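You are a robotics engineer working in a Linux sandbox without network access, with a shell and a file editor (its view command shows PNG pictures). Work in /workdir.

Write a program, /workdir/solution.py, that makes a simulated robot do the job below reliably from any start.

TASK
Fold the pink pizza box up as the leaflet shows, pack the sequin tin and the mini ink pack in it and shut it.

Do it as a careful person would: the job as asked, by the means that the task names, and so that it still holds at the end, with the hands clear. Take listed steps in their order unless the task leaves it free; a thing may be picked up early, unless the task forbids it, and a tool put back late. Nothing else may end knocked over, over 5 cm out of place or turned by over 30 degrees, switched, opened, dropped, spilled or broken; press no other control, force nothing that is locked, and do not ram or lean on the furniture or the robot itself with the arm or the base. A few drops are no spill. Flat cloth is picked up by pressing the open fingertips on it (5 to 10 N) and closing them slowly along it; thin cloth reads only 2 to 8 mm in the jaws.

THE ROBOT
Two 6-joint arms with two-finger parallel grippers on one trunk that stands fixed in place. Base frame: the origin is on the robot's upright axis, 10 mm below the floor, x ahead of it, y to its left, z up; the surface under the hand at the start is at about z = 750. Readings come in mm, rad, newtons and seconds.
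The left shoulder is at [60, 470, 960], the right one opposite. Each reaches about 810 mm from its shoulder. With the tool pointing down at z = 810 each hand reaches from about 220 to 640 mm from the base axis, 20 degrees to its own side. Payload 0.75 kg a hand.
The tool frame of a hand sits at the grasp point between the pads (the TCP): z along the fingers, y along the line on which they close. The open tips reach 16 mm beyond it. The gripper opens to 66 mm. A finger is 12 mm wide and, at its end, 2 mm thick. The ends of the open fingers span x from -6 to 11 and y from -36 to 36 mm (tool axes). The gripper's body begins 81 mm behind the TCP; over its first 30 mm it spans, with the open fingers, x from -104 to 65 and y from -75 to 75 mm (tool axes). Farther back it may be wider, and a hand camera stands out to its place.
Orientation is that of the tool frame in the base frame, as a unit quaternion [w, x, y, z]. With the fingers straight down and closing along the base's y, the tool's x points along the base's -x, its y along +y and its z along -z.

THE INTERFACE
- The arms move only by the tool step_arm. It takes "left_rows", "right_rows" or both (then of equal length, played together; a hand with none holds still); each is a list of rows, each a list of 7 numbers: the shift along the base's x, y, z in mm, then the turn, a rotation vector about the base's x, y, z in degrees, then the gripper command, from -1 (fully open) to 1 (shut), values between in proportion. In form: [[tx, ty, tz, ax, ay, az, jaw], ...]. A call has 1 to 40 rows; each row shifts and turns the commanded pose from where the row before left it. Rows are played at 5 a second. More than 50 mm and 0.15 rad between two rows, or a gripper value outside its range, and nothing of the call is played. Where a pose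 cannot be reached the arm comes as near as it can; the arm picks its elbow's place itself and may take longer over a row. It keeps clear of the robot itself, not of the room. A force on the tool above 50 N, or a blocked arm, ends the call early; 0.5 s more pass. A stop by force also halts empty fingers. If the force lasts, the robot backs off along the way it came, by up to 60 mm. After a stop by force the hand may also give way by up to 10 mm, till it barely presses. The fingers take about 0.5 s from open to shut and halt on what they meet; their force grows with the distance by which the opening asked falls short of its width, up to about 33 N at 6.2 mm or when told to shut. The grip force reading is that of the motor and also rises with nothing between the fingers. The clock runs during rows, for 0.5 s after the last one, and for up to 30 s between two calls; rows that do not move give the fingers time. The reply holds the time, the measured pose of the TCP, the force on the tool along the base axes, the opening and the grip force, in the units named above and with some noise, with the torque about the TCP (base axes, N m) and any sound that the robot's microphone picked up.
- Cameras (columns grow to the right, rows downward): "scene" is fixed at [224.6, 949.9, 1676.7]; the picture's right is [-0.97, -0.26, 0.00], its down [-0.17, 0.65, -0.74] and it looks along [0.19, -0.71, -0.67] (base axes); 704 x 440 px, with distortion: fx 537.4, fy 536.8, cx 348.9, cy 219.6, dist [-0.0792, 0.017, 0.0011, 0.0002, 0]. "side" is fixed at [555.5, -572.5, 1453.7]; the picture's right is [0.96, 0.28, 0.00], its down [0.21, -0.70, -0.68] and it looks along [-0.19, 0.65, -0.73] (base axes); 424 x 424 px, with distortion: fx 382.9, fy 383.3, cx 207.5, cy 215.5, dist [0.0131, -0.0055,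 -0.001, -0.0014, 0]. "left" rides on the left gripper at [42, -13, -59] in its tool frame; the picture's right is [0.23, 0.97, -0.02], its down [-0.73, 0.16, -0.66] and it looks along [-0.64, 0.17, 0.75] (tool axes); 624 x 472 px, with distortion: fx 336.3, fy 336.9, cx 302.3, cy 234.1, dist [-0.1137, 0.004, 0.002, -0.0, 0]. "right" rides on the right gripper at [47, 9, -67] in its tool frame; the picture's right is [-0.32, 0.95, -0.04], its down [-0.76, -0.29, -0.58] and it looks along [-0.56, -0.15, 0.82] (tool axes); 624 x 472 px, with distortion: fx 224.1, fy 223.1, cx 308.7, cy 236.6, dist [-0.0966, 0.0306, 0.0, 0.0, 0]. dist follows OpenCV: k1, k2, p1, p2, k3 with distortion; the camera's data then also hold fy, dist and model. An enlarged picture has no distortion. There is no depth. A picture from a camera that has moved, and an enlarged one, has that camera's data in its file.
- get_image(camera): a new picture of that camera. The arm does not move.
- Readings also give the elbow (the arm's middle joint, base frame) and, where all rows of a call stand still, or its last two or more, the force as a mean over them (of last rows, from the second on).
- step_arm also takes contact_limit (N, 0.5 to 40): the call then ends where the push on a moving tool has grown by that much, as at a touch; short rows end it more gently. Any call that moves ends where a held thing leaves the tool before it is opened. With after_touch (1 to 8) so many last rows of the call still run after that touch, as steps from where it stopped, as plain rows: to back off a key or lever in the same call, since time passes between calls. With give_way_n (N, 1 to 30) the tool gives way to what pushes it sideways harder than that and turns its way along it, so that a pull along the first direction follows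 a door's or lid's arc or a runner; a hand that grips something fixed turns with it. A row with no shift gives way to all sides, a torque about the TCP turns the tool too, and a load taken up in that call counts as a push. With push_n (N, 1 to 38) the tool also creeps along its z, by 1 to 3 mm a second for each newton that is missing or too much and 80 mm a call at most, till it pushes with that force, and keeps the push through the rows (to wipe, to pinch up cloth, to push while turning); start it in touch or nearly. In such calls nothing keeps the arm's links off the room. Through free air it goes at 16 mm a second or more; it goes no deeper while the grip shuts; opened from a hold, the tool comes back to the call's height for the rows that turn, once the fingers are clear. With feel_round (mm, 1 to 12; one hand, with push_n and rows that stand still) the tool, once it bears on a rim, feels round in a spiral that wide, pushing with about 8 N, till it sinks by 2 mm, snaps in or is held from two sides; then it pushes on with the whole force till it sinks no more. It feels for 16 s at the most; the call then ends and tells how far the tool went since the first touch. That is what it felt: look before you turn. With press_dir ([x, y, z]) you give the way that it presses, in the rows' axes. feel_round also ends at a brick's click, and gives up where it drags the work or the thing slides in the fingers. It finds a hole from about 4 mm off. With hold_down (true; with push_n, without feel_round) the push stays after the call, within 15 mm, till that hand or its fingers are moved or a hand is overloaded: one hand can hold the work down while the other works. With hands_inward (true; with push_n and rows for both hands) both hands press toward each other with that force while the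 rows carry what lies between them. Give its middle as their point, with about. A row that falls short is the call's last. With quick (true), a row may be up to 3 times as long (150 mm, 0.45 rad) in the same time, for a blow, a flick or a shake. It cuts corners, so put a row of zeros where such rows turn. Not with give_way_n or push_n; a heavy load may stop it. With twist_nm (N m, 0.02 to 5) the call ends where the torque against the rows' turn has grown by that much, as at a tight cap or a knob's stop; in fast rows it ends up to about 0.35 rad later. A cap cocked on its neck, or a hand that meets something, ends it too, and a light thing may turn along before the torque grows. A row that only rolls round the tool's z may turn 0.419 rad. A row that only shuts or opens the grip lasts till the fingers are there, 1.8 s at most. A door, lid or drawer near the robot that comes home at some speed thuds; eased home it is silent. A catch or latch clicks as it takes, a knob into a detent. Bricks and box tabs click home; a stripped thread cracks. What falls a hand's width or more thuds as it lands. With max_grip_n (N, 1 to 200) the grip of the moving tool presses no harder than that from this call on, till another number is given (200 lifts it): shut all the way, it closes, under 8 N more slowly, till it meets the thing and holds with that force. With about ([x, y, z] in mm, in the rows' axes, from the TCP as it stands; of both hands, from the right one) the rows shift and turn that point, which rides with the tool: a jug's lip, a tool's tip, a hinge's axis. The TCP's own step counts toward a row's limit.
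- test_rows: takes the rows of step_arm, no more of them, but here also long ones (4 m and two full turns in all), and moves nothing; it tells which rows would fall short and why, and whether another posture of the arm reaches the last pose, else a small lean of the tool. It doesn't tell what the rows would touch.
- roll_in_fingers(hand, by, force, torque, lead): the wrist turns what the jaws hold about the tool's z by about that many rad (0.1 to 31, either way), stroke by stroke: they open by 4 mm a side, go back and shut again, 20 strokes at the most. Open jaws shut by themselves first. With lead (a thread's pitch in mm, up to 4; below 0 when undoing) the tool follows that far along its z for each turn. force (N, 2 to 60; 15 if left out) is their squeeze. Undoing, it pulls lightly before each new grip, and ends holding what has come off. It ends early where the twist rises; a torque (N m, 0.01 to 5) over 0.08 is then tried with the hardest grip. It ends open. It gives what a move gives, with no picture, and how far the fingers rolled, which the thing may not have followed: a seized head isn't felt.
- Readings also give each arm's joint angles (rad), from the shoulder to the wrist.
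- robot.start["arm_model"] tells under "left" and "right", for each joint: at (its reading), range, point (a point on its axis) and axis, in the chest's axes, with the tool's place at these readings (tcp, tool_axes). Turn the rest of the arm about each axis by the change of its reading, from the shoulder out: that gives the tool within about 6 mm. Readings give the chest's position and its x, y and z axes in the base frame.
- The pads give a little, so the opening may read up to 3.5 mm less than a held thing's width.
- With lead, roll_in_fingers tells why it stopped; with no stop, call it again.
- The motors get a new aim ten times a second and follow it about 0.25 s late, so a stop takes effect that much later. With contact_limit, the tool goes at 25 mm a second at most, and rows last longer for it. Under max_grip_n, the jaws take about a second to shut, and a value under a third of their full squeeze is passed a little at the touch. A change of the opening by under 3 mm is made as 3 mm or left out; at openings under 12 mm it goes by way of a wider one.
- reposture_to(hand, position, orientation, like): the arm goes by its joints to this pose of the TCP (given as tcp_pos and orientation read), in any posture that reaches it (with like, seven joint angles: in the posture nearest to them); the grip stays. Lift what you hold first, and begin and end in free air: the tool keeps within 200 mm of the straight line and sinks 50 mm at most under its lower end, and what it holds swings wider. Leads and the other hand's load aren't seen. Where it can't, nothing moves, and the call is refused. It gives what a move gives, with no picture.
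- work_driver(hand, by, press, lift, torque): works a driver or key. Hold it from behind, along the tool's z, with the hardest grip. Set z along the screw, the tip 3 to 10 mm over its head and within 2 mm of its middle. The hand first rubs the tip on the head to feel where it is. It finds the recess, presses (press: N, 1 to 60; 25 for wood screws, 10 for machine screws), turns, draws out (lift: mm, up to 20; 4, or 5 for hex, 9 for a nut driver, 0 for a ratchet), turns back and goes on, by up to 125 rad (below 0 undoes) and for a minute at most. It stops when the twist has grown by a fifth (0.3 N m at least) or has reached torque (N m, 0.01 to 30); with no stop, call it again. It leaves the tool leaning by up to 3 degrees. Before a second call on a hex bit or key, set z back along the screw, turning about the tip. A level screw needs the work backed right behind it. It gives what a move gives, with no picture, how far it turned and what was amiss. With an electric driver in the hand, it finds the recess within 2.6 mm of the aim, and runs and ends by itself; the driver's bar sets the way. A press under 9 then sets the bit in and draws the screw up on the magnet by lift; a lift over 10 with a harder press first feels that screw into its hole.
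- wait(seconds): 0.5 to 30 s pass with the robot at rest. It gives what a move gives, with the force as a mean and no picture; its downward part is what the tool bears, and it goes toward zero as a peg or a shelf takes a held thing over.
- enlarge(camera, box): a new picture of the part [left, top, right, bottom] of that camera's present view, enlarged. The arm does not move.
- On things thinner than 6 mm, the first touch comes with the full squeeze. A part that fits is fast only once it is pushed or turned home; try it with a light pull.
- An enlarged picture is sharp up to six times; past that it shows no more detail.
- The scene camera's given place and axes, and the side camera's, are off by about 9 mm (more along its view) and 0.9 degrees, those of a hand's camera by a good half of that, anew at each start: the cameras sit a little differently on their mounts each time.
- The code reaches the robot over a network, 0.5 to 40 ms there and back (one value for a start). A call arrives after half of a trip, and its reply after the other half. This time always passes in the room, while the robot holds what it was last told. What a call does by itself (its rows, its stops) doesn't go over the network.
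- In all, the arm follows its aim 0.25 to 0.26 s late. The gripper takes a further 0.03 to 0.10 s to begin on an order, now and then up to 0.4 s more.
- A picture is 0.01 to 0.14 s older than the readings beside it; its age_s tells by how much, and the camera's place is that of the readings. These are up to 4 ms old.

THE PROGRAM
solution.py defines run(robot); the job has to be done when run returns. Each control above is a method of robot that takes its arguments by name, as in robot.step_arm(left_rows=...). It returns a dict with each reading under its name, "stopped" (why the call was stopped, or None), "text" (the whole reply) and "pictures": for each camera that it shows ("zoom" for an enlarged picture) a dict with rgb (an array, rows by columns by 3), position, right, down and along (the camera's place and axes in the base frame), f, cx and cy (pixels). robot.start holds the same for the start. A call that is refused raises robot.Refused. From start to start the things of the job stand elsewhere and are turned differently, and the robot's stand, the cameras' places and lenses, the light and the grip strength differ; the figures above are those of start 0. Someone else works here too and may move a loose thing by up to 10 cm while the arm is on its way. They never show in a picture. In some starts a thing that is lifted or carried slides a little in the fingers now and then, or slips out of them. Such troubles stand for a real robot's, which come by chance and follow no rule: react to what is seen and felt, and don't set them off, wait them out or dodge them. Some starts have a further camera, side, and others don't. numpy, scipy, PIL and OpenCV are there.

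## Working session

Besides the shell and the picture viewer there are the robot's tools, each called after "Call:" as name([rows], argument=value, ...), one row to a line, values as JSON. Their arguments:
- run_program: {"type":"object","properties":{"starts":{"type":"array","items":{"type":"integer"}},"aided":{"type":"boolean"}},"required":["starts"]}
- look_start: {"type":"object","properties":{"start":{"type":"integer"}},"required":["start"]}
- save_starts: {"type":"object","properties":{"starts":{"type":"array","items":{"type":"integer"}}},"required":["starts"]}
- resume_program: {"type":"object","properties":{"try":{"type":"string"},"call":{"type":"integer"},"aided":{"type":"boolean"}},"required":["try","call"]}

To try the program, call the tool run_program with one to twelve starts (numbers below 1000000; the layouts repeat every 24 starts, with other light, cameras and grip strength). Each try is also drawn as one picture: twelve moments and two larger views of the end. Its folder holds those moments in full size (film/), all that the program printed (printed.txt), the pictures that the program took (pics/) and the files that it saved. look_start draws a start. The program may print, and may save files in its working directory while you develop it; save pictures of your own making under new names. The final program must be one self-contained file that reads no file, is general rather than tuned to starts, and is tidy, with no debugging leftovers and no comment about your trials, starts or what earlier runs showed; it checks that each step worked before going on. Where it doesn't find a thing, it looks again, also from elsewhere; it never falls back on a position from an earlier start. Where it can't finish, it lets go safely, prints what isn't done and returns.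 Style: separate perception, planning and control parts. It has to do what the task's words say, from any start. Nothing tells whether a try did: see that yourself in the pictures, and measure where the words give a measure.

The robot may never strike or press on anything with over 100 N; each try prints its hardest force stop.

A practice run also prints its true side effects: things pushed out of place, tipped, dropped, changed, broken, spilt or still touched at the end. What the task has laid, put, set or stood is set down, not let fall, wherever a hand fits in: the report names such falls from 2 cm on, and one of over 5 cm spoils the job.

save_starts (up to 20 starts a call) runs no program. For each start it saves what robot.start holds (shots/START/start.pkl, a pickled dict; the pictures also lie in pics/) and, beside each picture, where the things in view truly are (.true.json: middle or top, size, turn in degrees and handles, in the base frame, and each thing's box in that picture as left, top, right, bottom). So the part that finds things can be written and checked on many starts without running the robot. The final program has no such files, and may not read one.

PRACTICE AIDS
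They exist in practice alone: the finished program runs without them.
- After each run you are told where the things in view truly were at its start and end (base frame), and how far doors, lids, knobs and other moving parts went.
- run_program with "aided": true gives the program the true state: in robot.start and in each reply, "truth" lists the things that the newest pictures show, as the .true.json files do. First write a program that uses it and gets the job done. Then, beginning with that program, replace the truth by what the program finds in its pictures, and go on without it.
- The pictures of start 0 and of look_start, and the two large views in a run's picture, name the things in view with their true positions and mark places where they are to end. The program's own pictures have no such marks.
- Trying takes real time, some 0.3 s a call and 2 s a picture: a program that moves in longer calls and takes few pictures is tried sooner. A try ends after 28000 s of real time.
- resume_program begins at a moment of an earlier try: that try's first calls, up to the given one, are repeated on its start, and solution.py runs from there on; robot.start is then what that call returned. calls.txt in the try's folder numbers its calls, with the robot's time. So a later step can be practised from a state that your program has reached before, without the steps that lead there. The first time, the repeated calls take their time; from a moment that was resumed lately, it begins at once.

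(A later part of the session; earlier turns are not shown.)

Call:
run_program(starts=[240,241,242,243,244,245,246,247,248])

```text
start 240: the program ran to its end; ended at 1456 s after 617 calls; force stops 1, the hardest at 50 N; side effects: swap tin on the floor; swap box lid is still touched; picture: runs/082_start240/film.png
truly, at the start (base frame, mm): pink pizza box middle [417.0, 109.0, 750.0], turned -2.0 degrees; sequin tin middle [489.0, -254.0, 766.0], turned -36.0 degrees; pink pizza box inside top [417.0, 110.0, 751.0], turned -2.0 degrees; mini ink pack middle [420.0, -230.0, 766.0], turned -120.0 degrees; small project board middle [444.0, -245.0, 753.0], turned 44.0 degrees; pink pizza box left side middle [310.0, 112.0, 750.0], turned to -0.0 degrees (shut 90.0, open 0.0); teal dotty washi roll middle [418.0, -487.0, 756.0], turned -139.0 degrees; pink pizza box left front ear middle [308.0, 21.0, 750.0], turned to -0.0 degrees (shut 90.0, open 0.0); purple dotty washi roll middle [315.0, -468.0, 756.0], turned -100.0 degrees; pink pizza box inner wall middle [412.0, -38.0, 750.0], turned to 0.0 degrees (shut 90.0, open 0.0); pink pizza box left back ear middle [314.0, 202.0, 750.0], turned to 0.0 degrees (shut 90.0, open 0.0); pink pizza box wall top middle [413.0, -10.0, 750.0], turned to -0.0 degrees (shut 90.0, open 0.0); pink pizza box front wall middle [414.0, 18.0, 750.0], turned to -0.0 degrees (shut 90.0, open 0.0); tea towel middle [712.0, -245.0, 776.0], its own corners [[691.0, -202.0, 754.0], [801.0, -217.0, 761.0], [817.0, -279.0, 834.0], [618.0, -351.0, 762.0]], 23% lying open; grey tub middle [708.0, -227.0, 789.0], turned -95.0 degrees; pink pizza box back wall middle [420.0, 199.0, 750.0], turned to -0.0 degrees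 (shut 90.0, open 0.0)
truly, at the end (base frame, mm): pink pizza box middle [285.0, 268.0, 1033.0], turned 1.0 degrees; sequin tin middle [591.0, 282.0, 18.0], turned 143.0 degrees; pink pizza box inside top [285.0, 267.0, 1033.0], turned 1.0 degrees; mini ink pack middle [308.0, 291.0, 758.0], turned 161.0 degrees; pink pizza box lid middle [286.0, 147.0, 1018.0], turned to 58.7 degrees (shut 90.0, open 0.0); pink pizza box back wall middle [286.0, 198.0, 1077.0], turned to 53.8 degrees (shut 90.0, open 0.0); pink pizza box right back ear middle [338.0, 208.0, 1061.0], turned to 89.5 degrees (shut 90.0, open 0.0); pink pizza box left back ear middle [232.0, 206.0, 1062.0], turned to 88.7 degrees (shut 90.0, open 0.0); pink pizza box right lid wing middle [363.0, 165.0, 1007.0], turned to 89.5 degrees (shut 90.0, open 0.0); pink pizza box left lid wing middle [208.0, 163.0, 1008.0], turned to 88.0 degrees (shut 90.0, open 0.0); pink pizza box lid flap middle [286.0, 137.0, 947.0], turned to 66.8 degrees (shut 90.0, open 0.0); pink pizza box right side middle [365.0, 250.0, 1015.0], turned to 91.1 degrees (shut 90.0, open 0.0); pink pizza box left side middle [204.0, 249.0, 1016.0], turned to 89.8 degrees (shut 90.0, open 0.0); pink pizza box wall top middle [284.0, 273.0, 952.0], turned to 94.4 degrees (shut 90.0, open 0.0); pink pizza box inner wall middle [284.0, 290.0, 972.0], turned to 84.8 degrees (shut 90.0, open 0.0); pink pizza box front wall middle [284.0, 294.0, 968.0], turned to 89.5 degrees (shut 90.0, open 0.0)
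truly, parts that move: pink pizza box left side turns from 90 (shut) to 0 (open) degrees: -0 at the start, -0 to 136.7 on the way, 89.8 at the end; pink pizza box left front ear turns from 90 (shut) to 0 (open) degrees: -0 at the start, -0.4 to 146.2 on the way, 89.6 at the end; pink pizza box inner wall turns from 90 (shut) to 0 (open) degrees: 0 at the start, 0 to 134.5 on the way, 84.8 at the end; pink pizza box left back ear turns from 90 (shut) to 0 (open) degrees: 0 at the start, -0.3 to 147.5 on the way, 88.7 at the end; pink pizza box wall top turns from 90 (shut) to 0 (open) degrees: -0 at the start, -4.2 to 96.9 on the way, 94.4 at the end; pink pizza box front wall turns from 90 (shut) to 0 (open) degrees: -0 at the start, -2.1 to 90.6 on the way, 89.5 at the end; pink pizza box back wall turns from 90 (shut) to 0 (open) degrees: -0 at the start, -1.3 to 90.8 on the way, 53.8 at the end; pink pizza box lid flap turns from 90 (shut) to 0 (open) degrees: 0 at the start, -18.7 to 122.7 on the way, 66.8 at the end
Trying again: the flap has missed the box
Trying again: stopped in row 31 (left hand): the force on the tool passed its limit at 50 N (the readings are from after the stop); the commanded pose is now the measured one
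Stopped: the box could not be made out. Not done: shut the box.

start 241: the program ran to its end; ended at 1412 s after 615 calls; force stops 0; side effects: none; picture: runs/082_start241/film.png
truly, at the start (base frame, mm): pink pizza box middle [386.0, 236.0, 748.0], turned 30.0 degrees; sequin tin middle [458.0, -25.0, 764.0], turned 148.0 degrees; pink pizza box inside top [386.0, 237.0, 749.0], turned 30.0 degrees; mini ink pack middle [357.0, -21.0, 765.0], turned 96.0 degrees; pink pizza box back wall middle [340.0, 314.0, 748.0], turned to 0.0 degrees (shut 90.0, open 0.0); pink pizza box left back ear middle [249.0, 260.0, 748.0], turned to 0.0 degrees (shut 90.0, open 0.0); pink pizza box left side middle [294.0, 182.0, 748.0], turned to 0.0 degrees (shut 90.0, open 0.0); small project board middle [395.0, -15.0, 752.0], turned 92.0 degrees; pink pizza box lid middle [297.0, 389.0, 748.0], turned to -0.0 degrees (shut 90.0, open 0.0); pink pizza box front wall middle [432.0, 157.0, 748.0], turned to 0.0 degrees (shut 90.0, open 0.0); pink pizza box left lid wing middle [211.0, 343.0, 748.0], turned to 0.0 degrees (shut 90.0, open 0.0); pink pizza box right back ear middle [433.0, 367.0, 748.0], turned to -0.0 degrees (shut 90.0, open 0.0); pink pizza box right side middle [479.0, 290.0, 748.0], turned to -0.0 degrees (shut 90.0, open 0.0); pink pizza box left front ear middle [340.0, 103.0, 748.0], turned to -0.0 degrees (shut 90.0, open 0.0); pink pizza box wall top middle [446.0, 133.0, 748.0], turned to -0.0 degrees (shut 90.0, open 0.0); pink pizza box right lid wing middle [379.0, 441.0, 748.0], turned to -0.0 degrees (shut 90.0, open 0.0)
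truly, at the end (base frame, mm): pink pizza box middle [293.0, 157.0, 748.0], turned -5.0 degrees; sequin tin middle [323.0, 160.0, 757.0], turned 143.0 degrees; pink pizza box inside top [293.0, 158.0, 749.0], turned -5.0 degrees; mini ink pack middle [262.0, 163.0, 757.0], turned 85.0 degrees; purple dotty washi roll middle [410.0, -336.0, 754.0], turned -27.0 degrees; teal dotty washi roll middle [508.0, -385.0, 754.0], turned -120.0 degrees; pink pizza box right back ear middle [351.0, 215.0, 773.0], turned to 89.5 degrees (shut 90.0, open 0.0); pink pizza box back wall middle [299.0, 222.0, 774.0], turned to 87.8 degrees (shut 90.0, open 0.0); pink pizza box lid middle [294.0, 163.0, 797.0], turned to 95.0 degrees (shut 90.0, open 0.0); pink pizza box left back ear middle [245.0, 224.0, 774.0], turned to 89.5 degrees (shut 90.0, open 0.0); small project board middle [391.0, -19.0, 751.0], turned 91.0 degrees; pink pizza box right lid wing middle [370.0, 153.0, 777.0], turned to 90.4 degrees (shut 90.0, open 0.0); green dotty washi roll middle [405.0, -518.0, 754.0], turned -128.0 degrees; pink pizza box right side middle [373.0, 150.0, 774.0], turned to 90.9 degrees (shut 90.0, open 0.0); pink pizza box wall top middle [288.0, 95.0, 800.0], turned to 95.5 degrees (shut 90.0, open 0.0); pink pizza box left lid wing middle [216.0, 167.0, 777.0], turned to 89.5 degrees (shut 90.0, open 0.0)
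truly, parts that move: pink pizza box back wall turns from 90 (shut) to 0 (open) degrees: 0 at the start, -1.3 to 90.5 on the way, 87.8 at the end; pink pizza box left back ear turns from 90 (shut) to 0 (open) degrees: 0 at the start, 0 to 147.9 on the way, 89.5 at the end; pink pizza box left side turns from 90 (shut) to 0 (open) degrees: 0 at the start, 0 to 136 on the way, 89.8 at the end; pink pizza box lid turns from 90 (shut) to 0 (open) degrees: -0 at the start, -7.9 to 95 on the way, 95 at the end; pink pizza box front wall turns from 90 (shut) to 0 (open) degrees: 0 at the start, -1 to 90.5 on the way, 89.5 at the end; pink pizza box left lid wing turns from 90 (shut) to 0 (open) degrees: 0 at the start, 0 to 150.6 on the way, 89.5 at the end; pink pizza box right back ear turns from 90 (shut) to 0 (open) degrees: -0 at the start, -0.1 to 149.5 on the way, 89.5 at the end; pink pizza box right side turns from 90 (shut) to 0 (open) degrees: -0 at the start, -0 to 135.8 on the way, 90.9 at the end
The box is folded, packed and shut.

start 242: the program ran to its end; ended at 1389 s after 652 calls; force stops 0; side effects: none; picture: runs/082_start242/film.png
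truly, at the start (base frame, mm): pink pizza box middle [452.0, 291.0, 744.0], turned 126.0 degrees; sequin tin middle [396.0, -136.0, 760.0], turned 54.0 degrees; pink pizza box inside top [451.0, 291.0, 745.0], turned 126.0 degrees; mini ink pack middle [486.0, -98.0, 760.0], turned 29.0 degrees; pink pizza box back wall middle [379.0, 238.0, 744.0], turned to -0.0 degrees (shut 90.0, open 0.0); pink pizza box right back ear middle [316.0, 324.0, 744.0], turned to 0.0 degrees (shut 90.0, open 0.0); pink pizza box lid middle [309.0, 186.0, 744.0], turned to -0.0 degrees (shut 90.0, open 0.0); pink pizza box right lid wing middle [248.0, 262.0, 744.0], turned to 0.0 degrees (shut 90.0, open 0.0); pink pizza box right side middle [388.0, 378.0, 744.0], turned to -0.0 degrees (shut 90.0, open 0.0); pink pizza box left back ear middle [443.0, 152.0, 744.0], turned to 0.0 degrees (shut 90.0, open 0.0); pink pizza box left lid wing middle [364.0, 106.0, 744.0], turned to 0.0 degrees (shut 90.0, open 0.0); pink pizza box lid flap middle [242.0, 137.0, 744.0], turned to 0.0 degrees (shut 90.0, open 0.0); pink pizza box left side middle [515.0, 205.0, 744.0], turned to -0.0 degrees (shut 90.0, open 0.0); small project board middle [438.0, -127.0, 748.0], turned -51.0 degrees; pink pizza box front wall middle [525.0, 345.0, 744.0], turned to -0.0 degrees (shut 90.0, open 0.0); pink pizza box right front ear middle [462.0, 432.0, 744.0], turned to -0.0 degrees (shut 90.0, open 0.0)
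truly, at the end (base frame, mm): pink pizza box middle [356.0, 112.0, 744.0], turned -8.0 degrees; sequin tin middle [388.0, 116.0, 753.0], turned 56.0 degrees; pink pizza box inside top [356.0, 113.0, 745.0], turned -8.0 degrees; mini ink pack middle [324.0, 121.0, 753.0], turned 83.0 degrees; purple dotty washi roll middle [412.0, -372.0, 750.0], turned 14.0 degrees; small project board middle [437.0, -121.0, 748.0], turned -50.0 degrees; green dotty washi roll middle [474.0, -435.0, 750.0], turned -147.0 degrees; teal dotty washi roll middle [536.0, -348.0, 750.0], turned -135.0 degrees; pink pizza box back wall middle [366.0, 177.0, 770.0], turned to 87.8 degrees (shut 90.0, open 0.0); pink pizza box left back ear middle [313.0, 182.0, 770.0], turned to 89.5 degrees (shut 90.0, open 0.0); pink pizza box lid middle [357.0, 117.0, 793.0], turned to 95.0 degrees (shut 90.0, open 0.0); pink pizza box right back ear middle [418.0, 166.0, 770.0], turned to 89.5 degrees (shut 90.0, open 0.0); orange dotty washi roll middle [554.0, -417.0, 750.0], turned 130.0 degrees; pink pizza box wall top middle [347.0, 50.0, 796.0], turned to 95.5 degrees (shut 90.0, open 0.0); pink pizza box left lid wing middle [280.0, 126.0, 773.0], turned to 89.2 degrees (shut 90.0, open 0.0); pink pizza box left side middle [276.0, 124.0, 770.0], turned to 89.8 degrees (shut 90.0, open 0.0)
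truly, parts that move: pink pizza box back wall turns from 90 (shut) to 0 (open) degrees: -0 at the start, -1.4 to 90.5 on the way, 87.8 at the end; pink pizza box right back ear turns from 90 (shut) to 0 (open) degrees: 0 at the start, -0.6 to 148.6 on the way, 89.5 at the end; pink pizza box lid turns from 90 (shut) to 0 (open) degrees: -0 at the start, -7.8 to 95 on the way, 95 at the end; pink pizza box right lid wing turns from 90 (shut) to 0 (open) degrees: 0 at the start, 0 to 152.3 on the way, 90.7 at the end; pink pizza box right side turns from 90 (shut) to 0 (open) degrees: -0 at the start, -0 to 136 on the way, 90.5 at the end; pink pizza box left back ear turns from 90 (shut) to 0 (open) degrees: 0 at the start, 0 to 146.7 on the way, 89.5 at the end; pink pizza box left lid wing turns from 90 (shut) to 0 (open) degrees: 0 at the start, 0 to 149.7 on the way, 89.2 at the end; pink pizza box lid flap turns from 90 (shut) to 0 (open) degrees: 0 at the start, -26.4 to 118.7 on the way, 84.8 at the end
The box is folded, packed and shut.

start 243: the program ran to its end; ended at 1607 s after 770 calls; force stops 0; side effects: none; picture: runs/082_start243/film.png
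truly, at the start (base frame, mm): pink pizza box middle [261.0, 257.0, 744.0], turned -8.0 degrees; sequin tin middle [439.0, -166.0, 760.0], turned -95.0 degrees; pink pizza box inside top [261.0, 259.0, 745.0], turned -8.0 degrees; mini ink pack middle [380.0, -105.0, 760.0], turned 153.0 degrees; small project board middle [415.0, -117.0, 747.0], turned 46.0 degrees; pink pizza box right back ear middle [380.0, 331.0, 744.0], turned to 0.0 degrees (shut 90.0, open 0.0); pink pizza box inner wall middle [239.0, 112.0, 744.0], turned to -0.0 degrees (shut 90.0, open 0.0); pizza box leaflet middle [625.0, 294.0, 876.0], turned -80.0 degrees; pink pizza box right front ear middle [353.0, 151.0, 744.0], turned to -0.0 degrees (shut 90.0, open 0.0); pink pizza box right side middle [367.0, 242.0, 744.0], turned to -0.0 degrees (shut 90.0, open 0.0); pink pizza box wall top middle [243.0, 140.0, 744.0], turned to -0.0 degrees (shut 90.0, open 0.0); pink pizza box right lid wing middle [384.0, 422.0, 744.0], turned to 0.0 degrees (shut 90.0, open 0.0); pink pizza box back wall middle [274.0, 347.0, 744.0], turned to -0.0 degrees (shut 90.0, open 0.0); pink pizza box front wall middle [248.0, 168.0, 744.0], turned to -0.0 degrees (shut 90.0, open 0.0); pink pizza box lid middle [287.0, 433.0, 744.0], turned to 0.0 degrees (shut 90.0, open 0.0); pink pizza box lid flap middle [299.0, 515.0, 744.0], turned to 0.0 degrees (shut 90.0, open 0.0)
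truly, at the end (base frame, mm): pink pizza box middle [360.0, 93.0, 744.0], turned -15.0 degrees; sequin tin middle [439.0, -166.0, 760.0], turned -95.0 degrees; pink pizza box inside top [361.0, 95.0, 745.0], turned -15.0 degrees; mini ink pack middle [380.0, -105.0, 760.0], turned 153.0 degrees; pink pizza box lid flap middle [415.0, 299.0, 860.0], turned to 53.6 degrees (shut 90.0, open 0.0); pink pizza box left lid wing middle [325.0, 260.0, 824.0], turned to 90.1 degrees (shut 90.0, open 0.0); purple dotty washi roll middle [366.0, -409.0, 750.0], turned 1.0 degrees; small project board middle [415.0, -117.0, 747.0], turned 46.0 degrees; pink pizza box lid middle [402.0, 248.0, 805.0], turned to -0.4 degrees (shut 90.0, open 0.0); teal dotty washi roll middle [441.0, -427.0, 750.0], turned -131.0 degrees; pink pizza box right lid wing middle [474.0, 220.0, 824.0], turned to 90.3 degrees (shut 90.0, open 0.0); pink pizza box left back ear middle [325.0, 169.0, 770.0], turned to 87.1 degrees (shut 90.0, open 0.0); pink pizza box wall top middle [344.0, 33.0, 796.0], turned to 96.6 degrees (shut 90.0, open 0.0); pink pizza box back wall middle [383.0, 177.0, 758.0], turned to 32.9 degrees (shut 90.0, open 0.0); pink pizza box right front ear middle [394.0, 20.0, 769.0], turned to 89.6 degrees (shut 90.0, open 0.0); orange dotty washi roll middle [458.0, -519.0, 750.0], turned 134.0 degrees
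truly, parts that move: pink pizza box right back ear turns from 90 (shut) to 0 (open) degrees: 0 at the start, 0 to 149.2 on the way, 88.5 at the end; pink pizza box inner wall turns from 90 (shut) to 0 (open) degrees: -0 at the start, -3.9 to 130.3 on the way, 82.6 at the end; pink pizza box right front ear turns from 90 (shut) to 0 (open) degrees: -0 at the start, -0.7 to 148.8 on the way, 89.6 at the end; pink pizza box right side turns from 90 (shut) to 0 (open) degrees: -0 at the start, -0 to 136.9 on the way, 91.3 at the end; pink pizza box wall top turns from 90 (shut) to 0 (open) degrees: -0 at the start, -4.5 to 97 on the way, 96.6 at the end; pink pizza box right lid wing turns from 90 (shut) to 0 (open) degrees: 0 at the start, 0 to 151.1 on the way, 90.3 at the end; pink pizza box back wall turns from 90 (shut) to 0 (open) degrees: -0 at the start, -0.7 to 82.6 on the way, 32.9 at the end; pink pizza box front wall turns from 90 (shut) to 0 (open) degrees: -0 at the start, -2 to 90.5 on the way, 89.5 at the end
Trying again: the sequin tin has been moved
Trying again: the sequin tin has been moved
Trying again: the sequin tin has been moved
Trying again: the sequin tin has been moved
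Trying again: the sequin tin has been moved
Stopped: the sequin tin is not in the box. Not done: pack the sequin tin; pack the mini ink pack; shut the box.

start 244: the program ran to its end; ended at 1417 s after 616 calls; force stops 0; side effects: none; picture: runs/082_start244/film.png
truly, at the start (base frame, mm): pink pizza box middle [402.0, 58.0, 750.0], turned 16.0 degrees; sequin tin middle [320.0, -190.0, 765.0], turned 168.0 degrees; pink pizza box inside top [402.0, 59.0, 751.0], turned 16.0 degrees; mini ink pack middle [387.0, -260.0, 766.0], turned 1.0 degrees; pink pizza box left side middle [299.0, 28.0, 750.0], turned to -0.0 degrees (shut 90.0, open 0.0); pink pizza box left back ear middle [274.0, 114.0, 750.0], turned to 0.0 degrees (shut 90.0, open 0.0); pink pizza box back wall middle [377.0, 145.0, 750.0], turned to -0.0 degrees (shut 90.0, open 0.0); pink pizza box left front ear middle [325.0, -60.0, 750.0], turned to -0.0 degrees (shut 90.0, open 0.0); pink pizza box front wall middle [428.0, -29.0, 750.0], turned to -0.0 degrees (shut 90.0, open 0.0); small project board middle [354.0, -245.0, 753.0], turned -153.0 degrees; pink pizza box left lid wing middle [258.0, 204.0, 750.0], turned to 0.0 degrees (shut 90.0, open 0.0); pink pizza box wall top middle [436.0, -57.0, 750.0], turned to -0.0 degrees (shut 90.0, open 0.0); pink pizza box lid middle [352.0, 228.0, 750.0], turned to 0.0 degrees (shut 90.0, open 0.0); pink pizza box right side middle [505.0, 88.0, 750.0], turned to -0.0 degrees (shut 90.0, open 0.0); pink pizza box right back ear middle [479.0, 174.0, 750.0], turned to 0.0 degrees (shut 90.0, open 0.0); tea towel middle [632.0, -319.0, 775.0], its own corners [[618.0, -274.0, 753.0], [724.0, -305.0, 760.0], [730.0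, -369.0, 833.0], [523.0, -410.0, 761.0]], 23% lying open
truly, at the end (base frame, mm): pink pizza box middle [325.0, 136.0, 750.0], turned -5.0 degrees; sequin tin middle [355.0, 143.0, 759.0], turned 161.0 degrees; pink pizza box inside top [325.0, 137.0, 751.0], turned -5.0 degrees; mini ink pack middle [293.0, 143.0, 760.0], turned 84.0 degrees; small project board middle [354.0, -245.0, 753.0], turned -153.0 degrees; pink pizza box back wall middle [331.0, 202.0, 776.0], turned to 87.8 degrees (shut 90.0, open 0.0); pink pizza box right back ear middle [384.0, 193.0, 775.0], turned to 89.5 degrees (shut 90.0, open 0.0); pink pizza box left back ear middle [278.0, 203.0, 775.0], turned to 89.5 degrees (shut 90.0, open 0.0); pink pizza box lid middle [326.0, 142.0, 799.0], turned to 95.0 degrees (shut 90.0, open 0.0); pink pizza box right lid wing middle [402.0, 132.0, 779.0], turned to 91.4 degrees (shut 90.0, open 0.0); pink pizza box left lid wing middle [248.0, 147.0, 779.0], turned to 89.9 degrees (shut 90.0, open 0.0); pink pizza box right side middle [405.0, 129.0, 776.0], turned to 90.9 degrees (shut 90.0, open 0.0); pink pizza box left side middle [244.0, 144.0, 776.0], turned to 89.8 degrees (shut 90.0, open 0.0); pink pizza box wall top middle [319.0, 74.0, 801.0], turned to 95.5 degrees (shut 90.0, open 0.0); teal dotty washi roll middle [303.0, -569.0, 756.0], turned -128.0 degrees; grey tub middle [631.0, -301.0, 789.0], turned -104.0 degrees
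truly, parts that move: pink pizza box left side turns from 90 (shut) to 0 (open) degrees: -0 at the start, -0 to 134.8 on the way, 89.8 at the end; pink pizza box left back ear turns from 90 (shut) to 0 (open) degrees: 0 at the start, -0.1 to 147.5 on the way, 89.5 at the end; pink pizza box back wall turns from 90 (shut) to 0 (open) degrees: -0 at the start, -1.3 to 90.5 on the way, 87.8 at the end; pink pizza box left front ear turns from 90 (shut) to 0 (open) degrees: -0 at the start, -0.3 to 148.1 on the way, 89.6 at the end; pink pizza box front wall turns from 90 (shut) to 0 (open) degrees: -0 at the start, -2.8 to 90.5 on the way, 89.5 at the end; pink pizza box left lid wing turns from 90 (shut) to 0 (open) degrees: 0 at the start, 0 to 151.8 on the way, 89.9 at the end; pink pizza box wall top turns from 90 (shut) to 0 (open) degrees: -0 at the start, -4.4 to 97 on the way, 95.5 at the end; pink pizza box lid turns from 90 (shut) to 0 (open) degrees: 0 at the start, -5.3 to 95 on the way, 95 at the end
The box is folded, packed and shut.

start 245: the program ran to its end; ended at 1408 s after 654 calls; force stops 0; side effects: none; picture: runs/082_start245/film.png
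truly, at the start (base frame, mm): pink pizza box middle [450.0, 36.0, 750.0], turned 37.0 degrees; sequin tin middle [299.0, -280.0, 766.0], turned 48.0 degrees; pink pizza box inside top [449.0, 37.0, 751.0], turned 37.0 degrees; mini ink pack middle [369.0, -191.0, 766.0], turned -1.0 degrees; small project board middle [343.0, -245.0, 753.0], turned -45.0 degrees; pink pizza box left front ear middle [421.0, -101.0, 750.0], turned to -0.0 degrees (shut 90.0, open 0.0); pink pizza box left side middle [365.0, -29.0, 750.0], turned to -0.0 degrees (shut 90.0, open 0.0); pink pizza box left back ear middle [311.0, 43.0, 750.0], turned to 0.0 degrees (shut 90.0, open 0.0); pink pizza box left lid wing middle [263.0, 122.0, 750.0], turned to 0.0 degrees (shut 90.0, open 0.0); pink pizza box inner wall middle [539.0, -81.0, 750.0], turned to -0.0 degrees (shut 90.0, open 0.0); pink pizza box wall top middle [522.0, -58.0, 750.0], turned to -0.0 degrees (shut 90.0, open 0.0); pink pizza box front wall middle [505.0, -36.0, 750.0], turned to -0.0 degrees (shut 90.0, open 0.0); pink pizza box back wall middle [395.0, 109.0, 750.0], turned to -0.0 degrees (shut 90.0, open 0.0); pink pizza box lid middle [342.0, 178.0, 750.0], turned to 0.0 degrees (shut 90.0, open 0.0); pink pizza box lid flap middle [292.0, 244.0, 750.0], turned to 0.0 degrees (shut 90.0, open 0.0); grey tub middle [650.0, -278.0, 789.0], turned -97.0 degrees
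truly, at the end (base frame, mm): pink pizza box middle [353.0, 101.0, 750.0], turned -1.0 degrees; sequin tin middle [391.0, 105.0, 760.0], turned 43.0 degrees; pink pizza box inside top [353.0, 102.0, 751.0], turned -1.0 degrees; mini ink pack middle [327.0, 103.0, 760.0], turned -97.0 degrees; small project board middle [343.0, -245.0, 753.0], turned -45.0 degrees; pink pizza box back wall middle [354.0, 167.0, 776.0], turned to 87.8 degrees (shut 90.0, open 0.0); pink pizza box left back ear middle [301.0, 165.0, 776.0], turned to 89.5 degrees (shut 90.0, open 0.0); pink pizza box lid middle [353.0, 107.0, 799.0], turned to 95.0 degrees (shut 90.0, open 0.0); pink pizza box right back ear middle [408.0, 163.0, 776.0], turned to 89.5 degrees (shut 90.0, open 0.0); teal dotty washi roll middle [356.0, -524.0, 757.0], turned -149.0 degrees; pink pizza box wall top middle [352.0, 39.0, 802.0], turned to 95.7 degrees (shut 90.0, open 0.0); pink pizza box left lid wing middle [276.0, 106.0, 780.0], turned to 89.7 degrees (shut 90.0, open 0.0); pink pizza box left side middle [272.0, 103.0, 776.0], turned to 89.8 degrees (shut 90.0, open 0.0); pink pizza box front wall middle [352.0, 36.0, 777.0], turned to 89.5 degrees (shut 90.0, open 0.0); pink pizza box right lid wing middle [431.0, 103.0, 780.0], turned to 89.9 degrees (shut 90.0, open 0.0); pink pizza box left front ear middle [300.0, 40.0, 776.0], turned to 89.6 degrees (shut 90.0, open 0.0)
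truly, parts that move: pink pizza box left front ear turns from 90 (shut) to 0 (open) degrees: -0 at the start, -0.5 to 144 on the way, 89.6 at the end; pink pizza box left side turns from 90 (shut) to 0 (open) degrees: -0 at the start, -0 to 136 on the way, 89.8 at the end; pink pizza box left back ear turns from 90 (shut) to 0 (open) degrees: 0 at the start, 0 to 145.6 on the way, 89.5 at the end; pink pizza box left lid wing turns from 90 (shut) to 0 (open) degrees: 0 at the start, 0 to 151.1 on the way, 89.7 at the end; pink pizza box inner wall turns from 90 (shut) to 0 (open) degrees: -0 at the start, -6.6 to 128.4 on the way, 83.5 at the end; pink pizza box wall top turns from 90 (shut) to 0 (open) degrees: -0 at the start, -4.2 to 97 on the way, 95.7 at the end; pink pizza box front wall turns from 90 (shut) to 0 (open) degrees: -0 at the start, -1.7 to 90.5 on the way, 89.5 at the end; pink pizza box back wall turns from 90 (shut) to 0 (open) degrees: -0 at the start, -0.8 to 90.5 on the way, 87.8 at the end
The box is folded, packed and shut.

start 246: the program ran to its end; ended at 1314 s after 556 calls; force stops 0; side effects: none; picture: runs/082_start246/film.png
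truly, at the start (base frame, mm): pink pizza box middle [368.0, 153.0, 736.0], turned 51.0 degrees; sequin tin middle [301.0, -170.0, 752.0], turned 166.0 degrees; pink pizza box inside top [367.0, 154.0, 737.0], turned 51.0 degrees; mini ink pack middle [372.0, -205.0, 752.0], turned 147.0 degrees; small project board middle [336.0, -203.0, 740.0], turned -109.0 degrees; pink pizza box back wall middle [297.0, 210.0, 736.0], turned to -0.0 degrees (shut 90.0, open 0.0); pink pizza box left side middle [301.0, 69.0, 736.0], turned to -0.0 degrees (shut 90.0, open 0.0); pink pizza box left back ear middle [231.0, 126.0, 736.0], turned to 0.0 degrees (shut 90.0, open 0.0); pink pizza box left front ear middle [373.0, 12.0, 736.0], turned to -0.0 degrees (shut 90.0, open 0.0); pink pizza box front wall middle [439.0, 96.0, 736.0], turned to -0.0 degrees (shut 90.0, open 0.0); pink pizza box right side middle [435.0, 237.0, 736.0], turned to -0.0 degrees (shut 90.0, open 0.0); pink pizza box wall top middle [461.0, 79.0, 736.0], turned to -0.0 degrees (shut 90.0, open 0.0); pink pizza box right back ear middle [364.0, 292.0, 736.0], turned to 0.0 degrees (shut 90.0, open 0.0); pink pizza box lid middle [229.0, 264.0, 736.0], turned to -0.0 degrees (shut 90.0, open 0.0); pink pizza box left lid wing middle [166.0, 190.0, 736.0], turned to 0.0 degrees (shut 90.0, open 0.0); pink pizza box inner wall middle [483.0, 61.0, 736.0], turned to 0.0 degrees (shut 90.0, open 0.0)
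truly, at the end (base frame, mm): pink pizza box middle [347.0, 105.0, 736.0], turned -6.0 degrees; sequin tin middle [379.0, 107.0, 746.0], turned 141.0 degrees; pink pizza box inside top [347.0, 106.0, 737.0], turned -6.0 degrees; mini ink pack middle [315.0, 109.0, 746.0], turned -97.0 degrees; small project board middle [336.0, -203.0, 740.0], turned -109.0 degrees; purple dotty washi roll middle [229.0, -418.0, 743.0], turned -71.0 degrees; pink pizza box back wall middle [354.0, 170.0, 763.0], turned to 87.8 degrees (shut 90.0, open 0.0); pink pizza box left back ear middle [300.0, 173.0, 762.0], turned to 89.5 degrees (shut 90.0, open 0.0); pink pizza box lid middle [347.0, 111.0, 785.0], turned to 95.0 degrees (shut 90.0, open 0.0); pink pizza box right back ear middle [406.0, 161.0, 762.0], turned to 89.5 degrees (shut 90.0, open 0.0); pink pizza box left lid wing middle [270.0, 117.0, 766.0], turned to 89.2 degrees (shut 90.0, open 0.0); orange dotty washi roll middle [373.0, -537.0, 743.0], turned 140.0 degrees; pink pizza box left side middle [266.0, 114.0, 763.0], turned to 89.8 degrees (shut 90.0, open 0.0); pink pizza box wall top middle [340.0, 43.0, 788.0], turned to 95.3 degrees (shut 90.0, open 0.0); pink pizza box right lid wing middle [424.0, 100.0, 766.0], turned to 88.6 degrees (shut 90.0, open 0.0); pink pizza box right side middle [427.0, 96.0, 763.0], turned to 90.7 degrees (shut 90.0, open 0.0)
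truly, parts that move: pink pizza box back wall turns from 90 (shut) to 0 (open) degrees: -0 at the start, -0.9 to 90.7 on the way, 87.8 at the end; pink pizza box left side turns from 90 (shut) to 0 (open) degrees: -0 at the start, -0 to 135 on the way, 89.8 at the end; pink pizza box left back ear turns from 90 (shut) to 0 (open) degrees: 0 at the start, 0 to 148.8 on the way, 89.5 at the end; pink pizza box left front ear turns from 90 (shut) to 0 (open) degrees: -0 at the start, -0 to 147.1 on the way, 89.6 at the end; pink pizza box front wall turns from 90 (shut) to 0 (open) degrees: -0 at the start, -2.2 to 90.5 on the way, 89.5 at the end; pink pizza box right side turns from 90 (shut) to 0 (open) degrees: -0 at the start, -0 to 135.9 on the way, 90.7 at the end; pink pizza box wall top turns from 90 (shut) to 0 (open) degrees: -0 at the start, -4.6 to 97 on the way, 95.3 at the end; pink pizza box right back ear turns from 90 (shut) to 0 (open) degrees: 0 at the start, 0 to 149 on the way, 89.5 at the end
The box is folded, packed and shut.

start 247: the program ran to its end; ended at 1407 s after 657 calls; force stops 0; side effects: none; picture: runs/082_start247/film.png
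truly, at the start (base frame, mm): pink pizza box middle [365.0, 43.0, 741.0], turned -3.0 degrees; sequin tin middle [318.0, -362.0, 756.0], turned -56.0 degrees; pink pizza box inside top [365.0, 45.0, 742.0], turned -3.0 degrees; mini ink pack middle [277.0, -282.0, 756.0], turned 89.0 degrees; pink pizza box left side middle [258.0, 50.0, 741.0], turned to -0.0 degrees (shut 90.0, open 0.0); pink pizza box left front ear middle [253.0, -42.0, 741.0], turned to -0.0 degrees (shut 90.0, open 0.0); small project board middle [292.0, -316.0, 744.0], turned 12.0 degrees; pink pizza box front wall middle [359.0, -47.0, 741.0], turned to -0.0 degrees (shut 90.0, open 0.0); pink pizza box wall top middle [358.0, -76.0, 741.0], turned to -0.0 degrees (shut 90.0, open 0.0); pink pizza box left back ear middle [263.0, 139.0, 741.0], turned to 0.0 degrees (shut 90.0, open 0.0); pink pizza box back wall middle [370.0, 134.0, 741.0], turned to -0.0 degrees (shut 90.0, open 0.0); pink pizza box inner wall middle [356.0, -103.0, 741.0], turned to 0.0 degrees (shut 90.0, open 0.0); pink pizza box right side middle [471.0, 37.0, 741.0], turned to -0.0 degrees (shut 90.0, open 0.0); pink pizza box right front ear middle [466.0, -54.0, 741.0], turned to -0.0 degrees (shut 90.0, open 0.0); pink pizza box left lid wing middle [278.0, 230.0, 741.0], turned to 0.0 degrees (shut 90.0, open 0.0); pink pizza box right back ear middle [476.0, 127.0, 741.0], turned to 0.0 degrees (shut 90.0, open 0.0)
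truly, at the end (base frame, mm): pink pizza box middle [346.0, 112.0, 741.0], turned -7.0 degrees; sequin tin middle [371.0, 115.0, 750.0], turned -65.0 degrees; pink pizza box inside top [346.0, 114.0, 742.0], turned -7.0 degrees; mini ink pack middle [313.0, 121.0, 750.0], turned 84.0 degrees; small project board middle [292.0, -316.0, 744.0], turned 12.0 degrees; pink pizza box back wall middle [354.0, 178.0, 767.0], turned to 87.8 degrees (shut 90.0, open 0.0); pink pizza box left back ear middle [300.0, 181.0, 767.0], turned to 89.5 degrees (shut 90.0, open 0.0); pink pizza box lid middle [347.0, 118.0, 790.0], turned to 95.0 degrees (shut 90.0, open 0.0); pink pizza box right back ear middle [406.0, 168.0, 766.0], turned to 89.5 degrees (shut 90.0, open 0.0); pink pizza box left lid wing middle [269.0, 125.0, 770.0], turned to 88.2 degrees (shut 90.0, open 0.0); pink pizza box left side middle [266.0, 122.0, 767.0], turned to 89.8 degrees (shut 90.0, open 0.0); pink pizza box right lid wing middle [424.0, 107.0, 770.0], turned to 88.9 degrees (shut 90.0, open 0.0); pink pizza box wall top middle [339.0, 50.0, 792.0], turned to 95.6 degrees (shut 90.0, open 0.0); pink pizza box right side middle [427.0, 103.0, 767.0], turned to 90.2 degrees (shut 90.0, open 0.0); grey tub middle [605.0, -394.0, 780.0], turned -99.0 degrees; tea towel middle [607.0, -412.0, 767.0], its own corners [[589.0, -368.0, 745.0], [698.0, -390.0, 751.0], [709.0, -454.0, 824.0], [507.0, -512.0, 752.0]], 23% lying open
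truly, parts that move: pink pizza box left side turns from 90 (shut) to 0 (open) degrees: -0 at the start, -0 to 136.4 on the way, 89.8 at the end; pink pizza box left front ear turns from 90 (shut) to 0 (open) degrees: -0 at the start, -0 to 147.5 on the way, 89.6 at the end; pink pizza box front wall turns from 90 (shut) to 0 (open) degrees: -0 at the start, -1.2 to 90.5 on the way, 89.5 at the end; pink pizza box wall top turns from 90 (shut) to 0 (open) degrees: -0 at the start, -4.5 to 96.9 on the way, 95.6 at the end; pink pizza box left back ear turns from 90 (shut) to 0 (open) degrees: 0 at the start, -0.4 to 147 on the way, 89.5 at the end; pink pizza box back wall turns from 90 (shut) to 0 (open) degrees: -0 at the start, -1.1 to 90.5 on the way, 87.8 at the end; pink pizza box inner wall turns from 90 (shut) to 0 (open) degrees: 0 at the start, -2.8 to 134.5 on the way, 83.6 at the end; pink pizza box right side turns from 90 (shut) to 0 (open) degrees: -0 at the start, -0 to 136.2 on the way, 90.2 at the end
The box is folded, packed and shut.

start 248: the program ran to its end; ended at 1344 s after 636 calls; force stops 0; side effects: none; picture: runs/082_start248/film.png
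truly, at the start (base frame, mm): pink pizza box middle [481.0, 96.0, 747.0], turned -20.0 degrees; sequin tin middle [405.0, -165.0, 762.0], turned -2.0 degrees; pink pizza box inside top [482.0, 97.0, 748.0], turned -20.0 degrees; mini ink pack middle [472.0, -229.0, 762.0], turned -143.0 degrees; brass tube middle [232.0, -805.0, 778.0], turned -70.0 degrees; iron stand base middle [346.0, -785.0, 797.0], turned -61.0 degrees; green dotty washi roll middle [288.0, -634.0, 754.0], turned -137.0 degrees; pink pizza box left side middle [381.0, 134.0, 747.0], turned to -0.0 degrees (shut 90.0, open 0.0); pink pizza box left back ear middle [413.0, 218.0, 747.0], turned to 0.0 degrees (shut 90.0, open 0.0); pink pizza box left front ear middle [349.0, 48.0, 747.0], turned to -0.0 degrees (shut 90.0, open 0.0); orange dotty washi roll middle [437.0, -636.0, 754.0], turned 141.0 degrees; pink dotty washi roll middle [294.0, -885.0, 754.0], turned -28.0 degrees; blue dotty washi roll middle [400.0, -915.0, 754.0], turned -107.0 degrees; wooden spindle middle [487.0, -905.0, 782.0], turned 77.0 degrees; purple dotty washi roll middle [314.0, -520.0, 754.0], turned -11.0 degrees; teal dotty washi roll middle [406.0, -538.0, 754.0], turned -162.0 degrees
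truly, at the end (base frame, mm): pink pizza box middle [370.0, 141.0, 747.0], turned -14.0 degrees; sequin tin middle [398.0, 139.0, 756.0], turned 4.0 degrees; pink pizza box inside top [370.0, 143.0, 748.0], turned -14.0 degrees; mini ink pack middle [337.0, 152.0, 756.0], turned -103.0 degrees; small project board middle [449.0, -208.0, 750.0], turned -111.0 degrees; pink pizza box back wall middle [386.0, 205.0, 773.0], turned to 87.8 degrees (shut 90.0, open 0.0); pink pizza box left back ear middle [334.0, 215.0, 773.0], turned to 89.5 degrees (shut 90.0, open 0.0); purple dotty washi roll middle [314.0, -520.0, 754.0], turned -11.0 degrees; pink pizza box lid middle [372.0, 147.0, 796.0], turned to 95.0 degrees (shut 90.0, open 0.0); pink pizza box right back ear middle [437.0, 189.0, 773.0], turned to 89.5 degrees (shut 90.0, open 0.0); teal dotty washi roll middle [406.0, -538.0, 754.0], turned -162.0 degrees; pink pizza box left lid wing middle [296.0, 163.0, 776.0], turned to 90.5 degrees (shut 90.0, open 0.0); pink pizza box left side middle [292.0, 161.0, 773.0], turned to 89.8 degrees (shut 90.0, open 0.0); pink pizza box right lid wing middle [446.0, 126.0, 776.0], turned to 90.7 degrees (shut 90.0, open 0.0); pink pizza box wall top middle [355.0, 81.0, 799.0], turned to 95.6 degrees (shut 90.0, open 0.0); pink pizza box right side middle [449.0, 122.0, 773.0], turned to 90.1 degrees (shut 90.0, open 0.0)
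truly, parts that move: pink pizza box left side turns from 90 (shut) to 0 (open) degrees: -0 at the start, -0 to 135.7 on the way, 89.8 at the end; pink pizza box left back ear turns from 90 (shut) to 0 (open) degrees: 0 at the start, -0.3 to 146.1 on the way, 89.5 at the end; pink pizza box left front ear turns from 90 (shut) to 0 (open) degrees: -0 at the start, -0.4 to 144.2 on the way, 89.6 at the end; pink pizza box left lid wing turns from 90 (shut) to 0 (open) degrees: 0 at the start, 0 to 152.8 on the way, 90.5 at the end; pink pizza box inner wall turns from 90 (shut) to 0 (open) degrees: 0 at the start, -3.3 to 126.2 on the way, 83.7 at the end; pink pizza box wall top turns from 90 (shut) to 0 (open) degrees: -0 at the start, -4.5 to 96.9 on the way, 95.6 at the end; pink pizza box front wall turns from 90 (shut) to 0 (open) degrees: -0 at the start, -1.8 to 90.6 on the way, 89.5 at the end; pink pizza box lid flap turns from 90 (shut) to 0 (open) degrees: 0 at the start, -22.2 to 105.6 on the way, 84.7 at the end
The box is folded, packed and shut.
```

View /workdir/runs/082_start240/film.png

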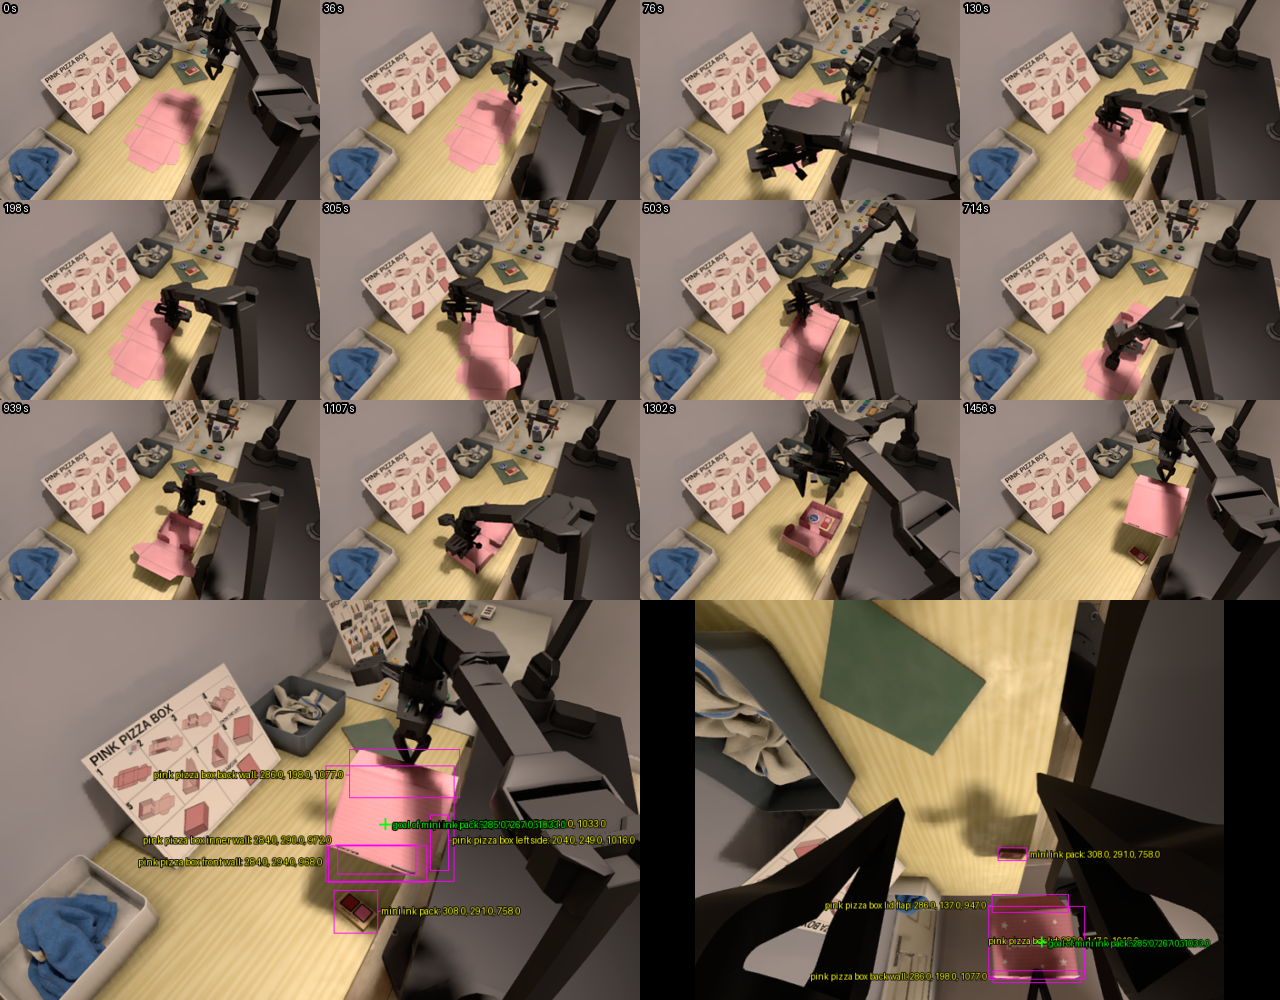

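```bash
cd /workdir; ls runs/082_start240 runs/082_start240/film; ls runs/082_start240/pics | tail -30 | tr '\n' ' '; tail -90 runs/082_start240/calls.txt | cut -c1-90 | awk '{printf "%s | ", $0} END{print ""}' | cut -c1-4000; sed -n '/^class Item/,/^class Tracker/p' src/b_perception.py
```

```text
runs/082_start240:
calls.txt
film
film.png
pics
printed.txt
solution.py

runs/082_start240/film:
00_0s.png
01_36s.png
02_76s.png
03_130s.png
04_198s.png
05_305s.png
06_503s.png
07_714s.png
08_939s.png
09_1107s.png
10_1302s.png
11_1456s.png
581_zoom.json 581_zoom.png 585_zoom.json 585_zoom.png 588_right.json 588_right.png 593_left.json 593_left.png 622_right.json 622_right.png 637_zoom.json 637_zoom.png 638_zoom.json 638_zoom.png 641_right.json 641_right.png 646_left.json 646_left.png 661_zoom.json 661_zoom.png 662_zoom.json 662_zoom.png 665_zoom.json 665_zoom.png 666_zoom.json 666_zoom.png 670_zoom.json 670_zoom.png 671_zoom.json 671_zoom.png 528 1301.5 s step_arm | 529 1302.5 s step_arm | 530 1302.5 s enlarge | 531 1307.8 s step_arm | 532 1308.7 s step_arm | 533 1308.7 s get_image | 534 1310.9 s step_arm | 535 1314.0 s step_arm | 536 1318.5 s step_arm | 537 1319.5 s step_arm | 538 1319.5 s get_image | 539 1321.6 s step_arm | 540 1330.2 s step_arm | 541 1333.9 s step_arm | 542 1334.6 s step_arm | 543 1335.3 s step_arm | 544 1340.5 s step_arm | 545 1342.0 s step_arm | 546 1342.7 s step_arm | 547 1343.4 s step_arm | 548 1344.2 s step_arm | 549 1345.0 s step_arm | 550 1345.8 s step_arm | 551 1346.7 s step_arm | 552 1347.4 s step_arm | 553 1348.3 s step_arm | 554 1349.0 s step_arm | 555 1349.7 s step_arm | 556 1350.7 s step_arm | 557 1351.7 s step_arm | 558 1352.6 s step_arm | 559 1353.5 s step_arm | 560 1354.4 s step_arm | 561 1355.3 s step_arm | 562 1356.0 s step_arm | 563 1356.8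 s step_arm | 564 1357.5 s step_arm | 565 1358.8 s step_arm | 566 1359.8 s step_arm | 567 1359.8 s get_image | 568 1361.0 s step_arm | 569 1362.0 s step_arm | 570 1363.9 s step_arm | 571 1364.6 s reposture_to | 572 1365.4 s step_arm | 573 1366.5 s step_arm | 574 1368.4 s step_arm | 575 1369.2 s reposture_to | 576 1370.2 s step_arm | 577 1372.7 s step_arm | 578 1373.8 s step_arm | 579 1377.5 s step_arm | 580 1378.5 s step_arm | 581 1378.5 s enlarge | 582 1378.5 s enlarge | 583 1387.1 s step_arm | 584 1388.0 s step_arm | 585 1388.0 s get_image | 586 1389.8 s step_arm | 587 1392.9 s step_arm | 588 1397.7 s step_arm | 589 1398.6 s step_arm | 590 1398.6 s get_image | 591 1400.3 s step_arm | 592 1407.0 s step_arm | 593 1407.8 s reposture_to | 594 1408.6 s step_arm | 595 1409.5 s step_arm | 596 1411.5 s step_arm | 597 1412.2 s reposture_to | 598 1413.1 s step_arm | 599 1414.2 s step_arm | 600 1416.3 s step_arm | 601 1417.1 s reposture_to | 602 1420.0 s step_arm | 603 1424.5 s step_arm | 604 1425.5 s step_arm | 605 1425.5 s enlarge | 606 1425.5 s enlarge | 607 1434.6 s step_arm | 608 1435.5 s step_arm | 609 1435.5 s enlarge | 610 1435.5 s enlarge | 611 1445.6 s step_arm | 612 1446.6 s step_arm | 613 1446.6 s enlarge | 614 1446.6 s enlarge | 615 1454.2 s reposture_to | 616 1454.9 s reposture_to | 617 1455.7 s step_arm | 
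class Item:
    """A thing to be packed, known by the print on its top."""

    def __init__(self, name, size, rounding, patches):
        self.name, self.shape = name, Block(shift(), size, rounding)
        self.patches = [(Block(shift(x, y), (width, length), radius), np.log(np.add(rgb, 8)))
                        for x, y, width, length, radius, rgb in patches]
        cells = stamp(size[0] / 2, 1.5, 0)
        self.points = cells[self.shape.beside(cells) < 0]
        self.pattern = self.painted(self.points)

    def painted(self, points):
        """The print at these points, with zero mean and unit norm."""
        colours, on_top = np.zeros(points.shape), self.shape.beside(points) < 0
        for patch, colour in self.patches:
            colours += (colour - colours) * np.clip(0.5 - patch.beside(points) / 1.5, 0, 1)[..., None]
        colours = (colours - colours[on_top].mean()) * on_top[..., None]
        return colours / np.linalg.norm(colours)

    def spot(self, view, T, z, cell=2):
        """Where in one view something looks most like it: x, y, z, yaw and size in percent."""
        grid = table_grid(z, cell)[90:330, 60:560]
        uv = view.project(T, grid)
        image, best = sample(view.logs, uv), (-1, None)
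        inside = np.all((uv > 0) & (uv < view.size), -1)
        for yaw in range(0, 360, 15):
            cells = stamp(46, cell, yaw)
            pattern, mask = self.painted(cells), self.shape.beside(cells) < 0
            spread = correlate((image ** 2).sum(2), mask) - correlate(image.sum(2), mask) ** 2 / (3 * mask.sum())
            score = sum(correlate(image[..., c], pattern[..., c]) for c in range(3))
            score *= inside / np.sqrt(np.abs(spread) + 0.1 * mask.sum())
            if score.max() > best[0]:
                best = score.max(), np.r_[grid.reshape(-1, 3)[score.argmax()], yaw, 100]
        return best[1]

    def likeness(self, view, T, place):
        points = apply(shift(*place[:3]) @ turn(Z, place[3]), self.points * place[4] / 100)
        colours = sample(view.logs, [view.project(T, points)])[0]
        return (colours * self.pattern).sum() / np.sqrt((colours.var() + 0.01) * colours.size)

    def find(self, views, calibration, table):
        """The thing as a block, or None unless two of the views show it at the same place."""
        sights = [(view, calibration.camera(view)) for view in views]
        z = table.z + BOARD_HEIGHT / 2 + self.shape.size[2]

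        def cost(place):
            return (((place[2] - z) / 40) ** 2 + ((place[4] - 100) / 50) ** 2
                    - sum(max(self.likeness(*sight, place), 0) ** 3 for sight in sights))

        def fit_from(view, T):
            spot = self.spot(view, T, z)
            ray = np.r_[(spot[:3] - T[:3, 3]) / (z - T[2, 3]), 0, 0]
            return descend(cost, min((spot + rise * ray for rise in range(-10, 13, 2)), key=cost))

        place = min((fit_from(*sight) for sight in sights), key=lambda fit: fit.fun).x
        self.last = [self.likeness(*sight, place) for sight in sights]
        if sorted(self.likeness(*sight, place) for sight in sights)[-2] < 0.55:
            return None
        return self.block(place)

    def find_again(self, view, T, thing):
        """The thing as one view shows it close to where it was, at the same height; or None."""
        def place(change):
            return np.r_[thing.top + [*change[:2], 0], thing.yaw + change[2], 100 * thing.size[0] / self.shape.size[0]]

        def cost(change):
            return -self.likeness(view, T, place(change))

        start = min(((x, y, 0) for x in range(-12, 13, 3) for y in range(-12, 13, 3)), key=cost)
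        fit = descend(cost, start)
        self.last = [-fit.fun]
        return self.block(place(fit.x)) if fit.fun < -0.55 else None

    def block(self, place):
        scale = place[4] / 100
        return Block(shift(*place[:3]) @ turn(Z, place[3]), self.shape.size * scale, self.shape.rounding * scale)


TIN = Item('sequin tin', (50, 50, 16), 25, [
    (0, 0, 60, 60, 0, (215, 215, 220)), (0, 0, 42.5, 42.5, 21.2, (65, 78, 140)),
    (0, 0.7, 29, 5, 0, (155, 160, 195)), (0, 12, 7, 7, 3.5, (220, 200, 130))])
INK_PACK = Item('mini ink pack', (77, 42.5, 17), 0, [
    (0, 0, 90, 60, 0, (220, 185, 135)), (-15.3, 3.6, 29, 29, 3, (70, 58, 58)), (15.3, 3.6, 29, 29, 3, (70, 58, 58)),
    (-15.3, 3.6, 24, 24, 2, (185, 60, 75)), (15.3, 3.6, 24, 24, 2, (235, 140, 175))])
ITEMS = (TIN, INK_PACK)


class Tracker:
```

```bash
cd /workdir/dev; cat > mp.py <<'EOF'
"""mp.py cols width files... -> a.png"""
import sys,cv2,numpy as np,os
c,w=int(sys.argv[1]),int(sys.argv[2]); ims=[]
for f in sys.argv[3:]:
    im=cv2.imread(f); s=min(w/im.shape[1],0.76*w/im.shape[0]); im=cv2.resize(im,None,fx=s,fy=s,interpolation=cv2.INTER_AREA)
    o=np.zeros((int(0.76*w)+1,w,3),np.uint8); o[:im.shape[0],:im.shape[1]]=im[:o.shape[0],:w]
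    cv2.putText(o,os.path.basename(f)[:-4],(3,14),0,0.5,(0,255,255),1); ims.append(o)
while len(ims)%c: ims.append(0*ims[0])
cv2.imwrite('a.png',np.vstack([np.hstack(ims[i:i+c]) for i in range(0,len(ims),c)]))
EOF
P=../runs/082_start240/pics; python3 mp.py 3 500 $P/{588_right,593_left,622_right,637_zoom,638_zoom,641_right,646_left,661_zoom,662_zoom}.png
```

```text
(no output)
```

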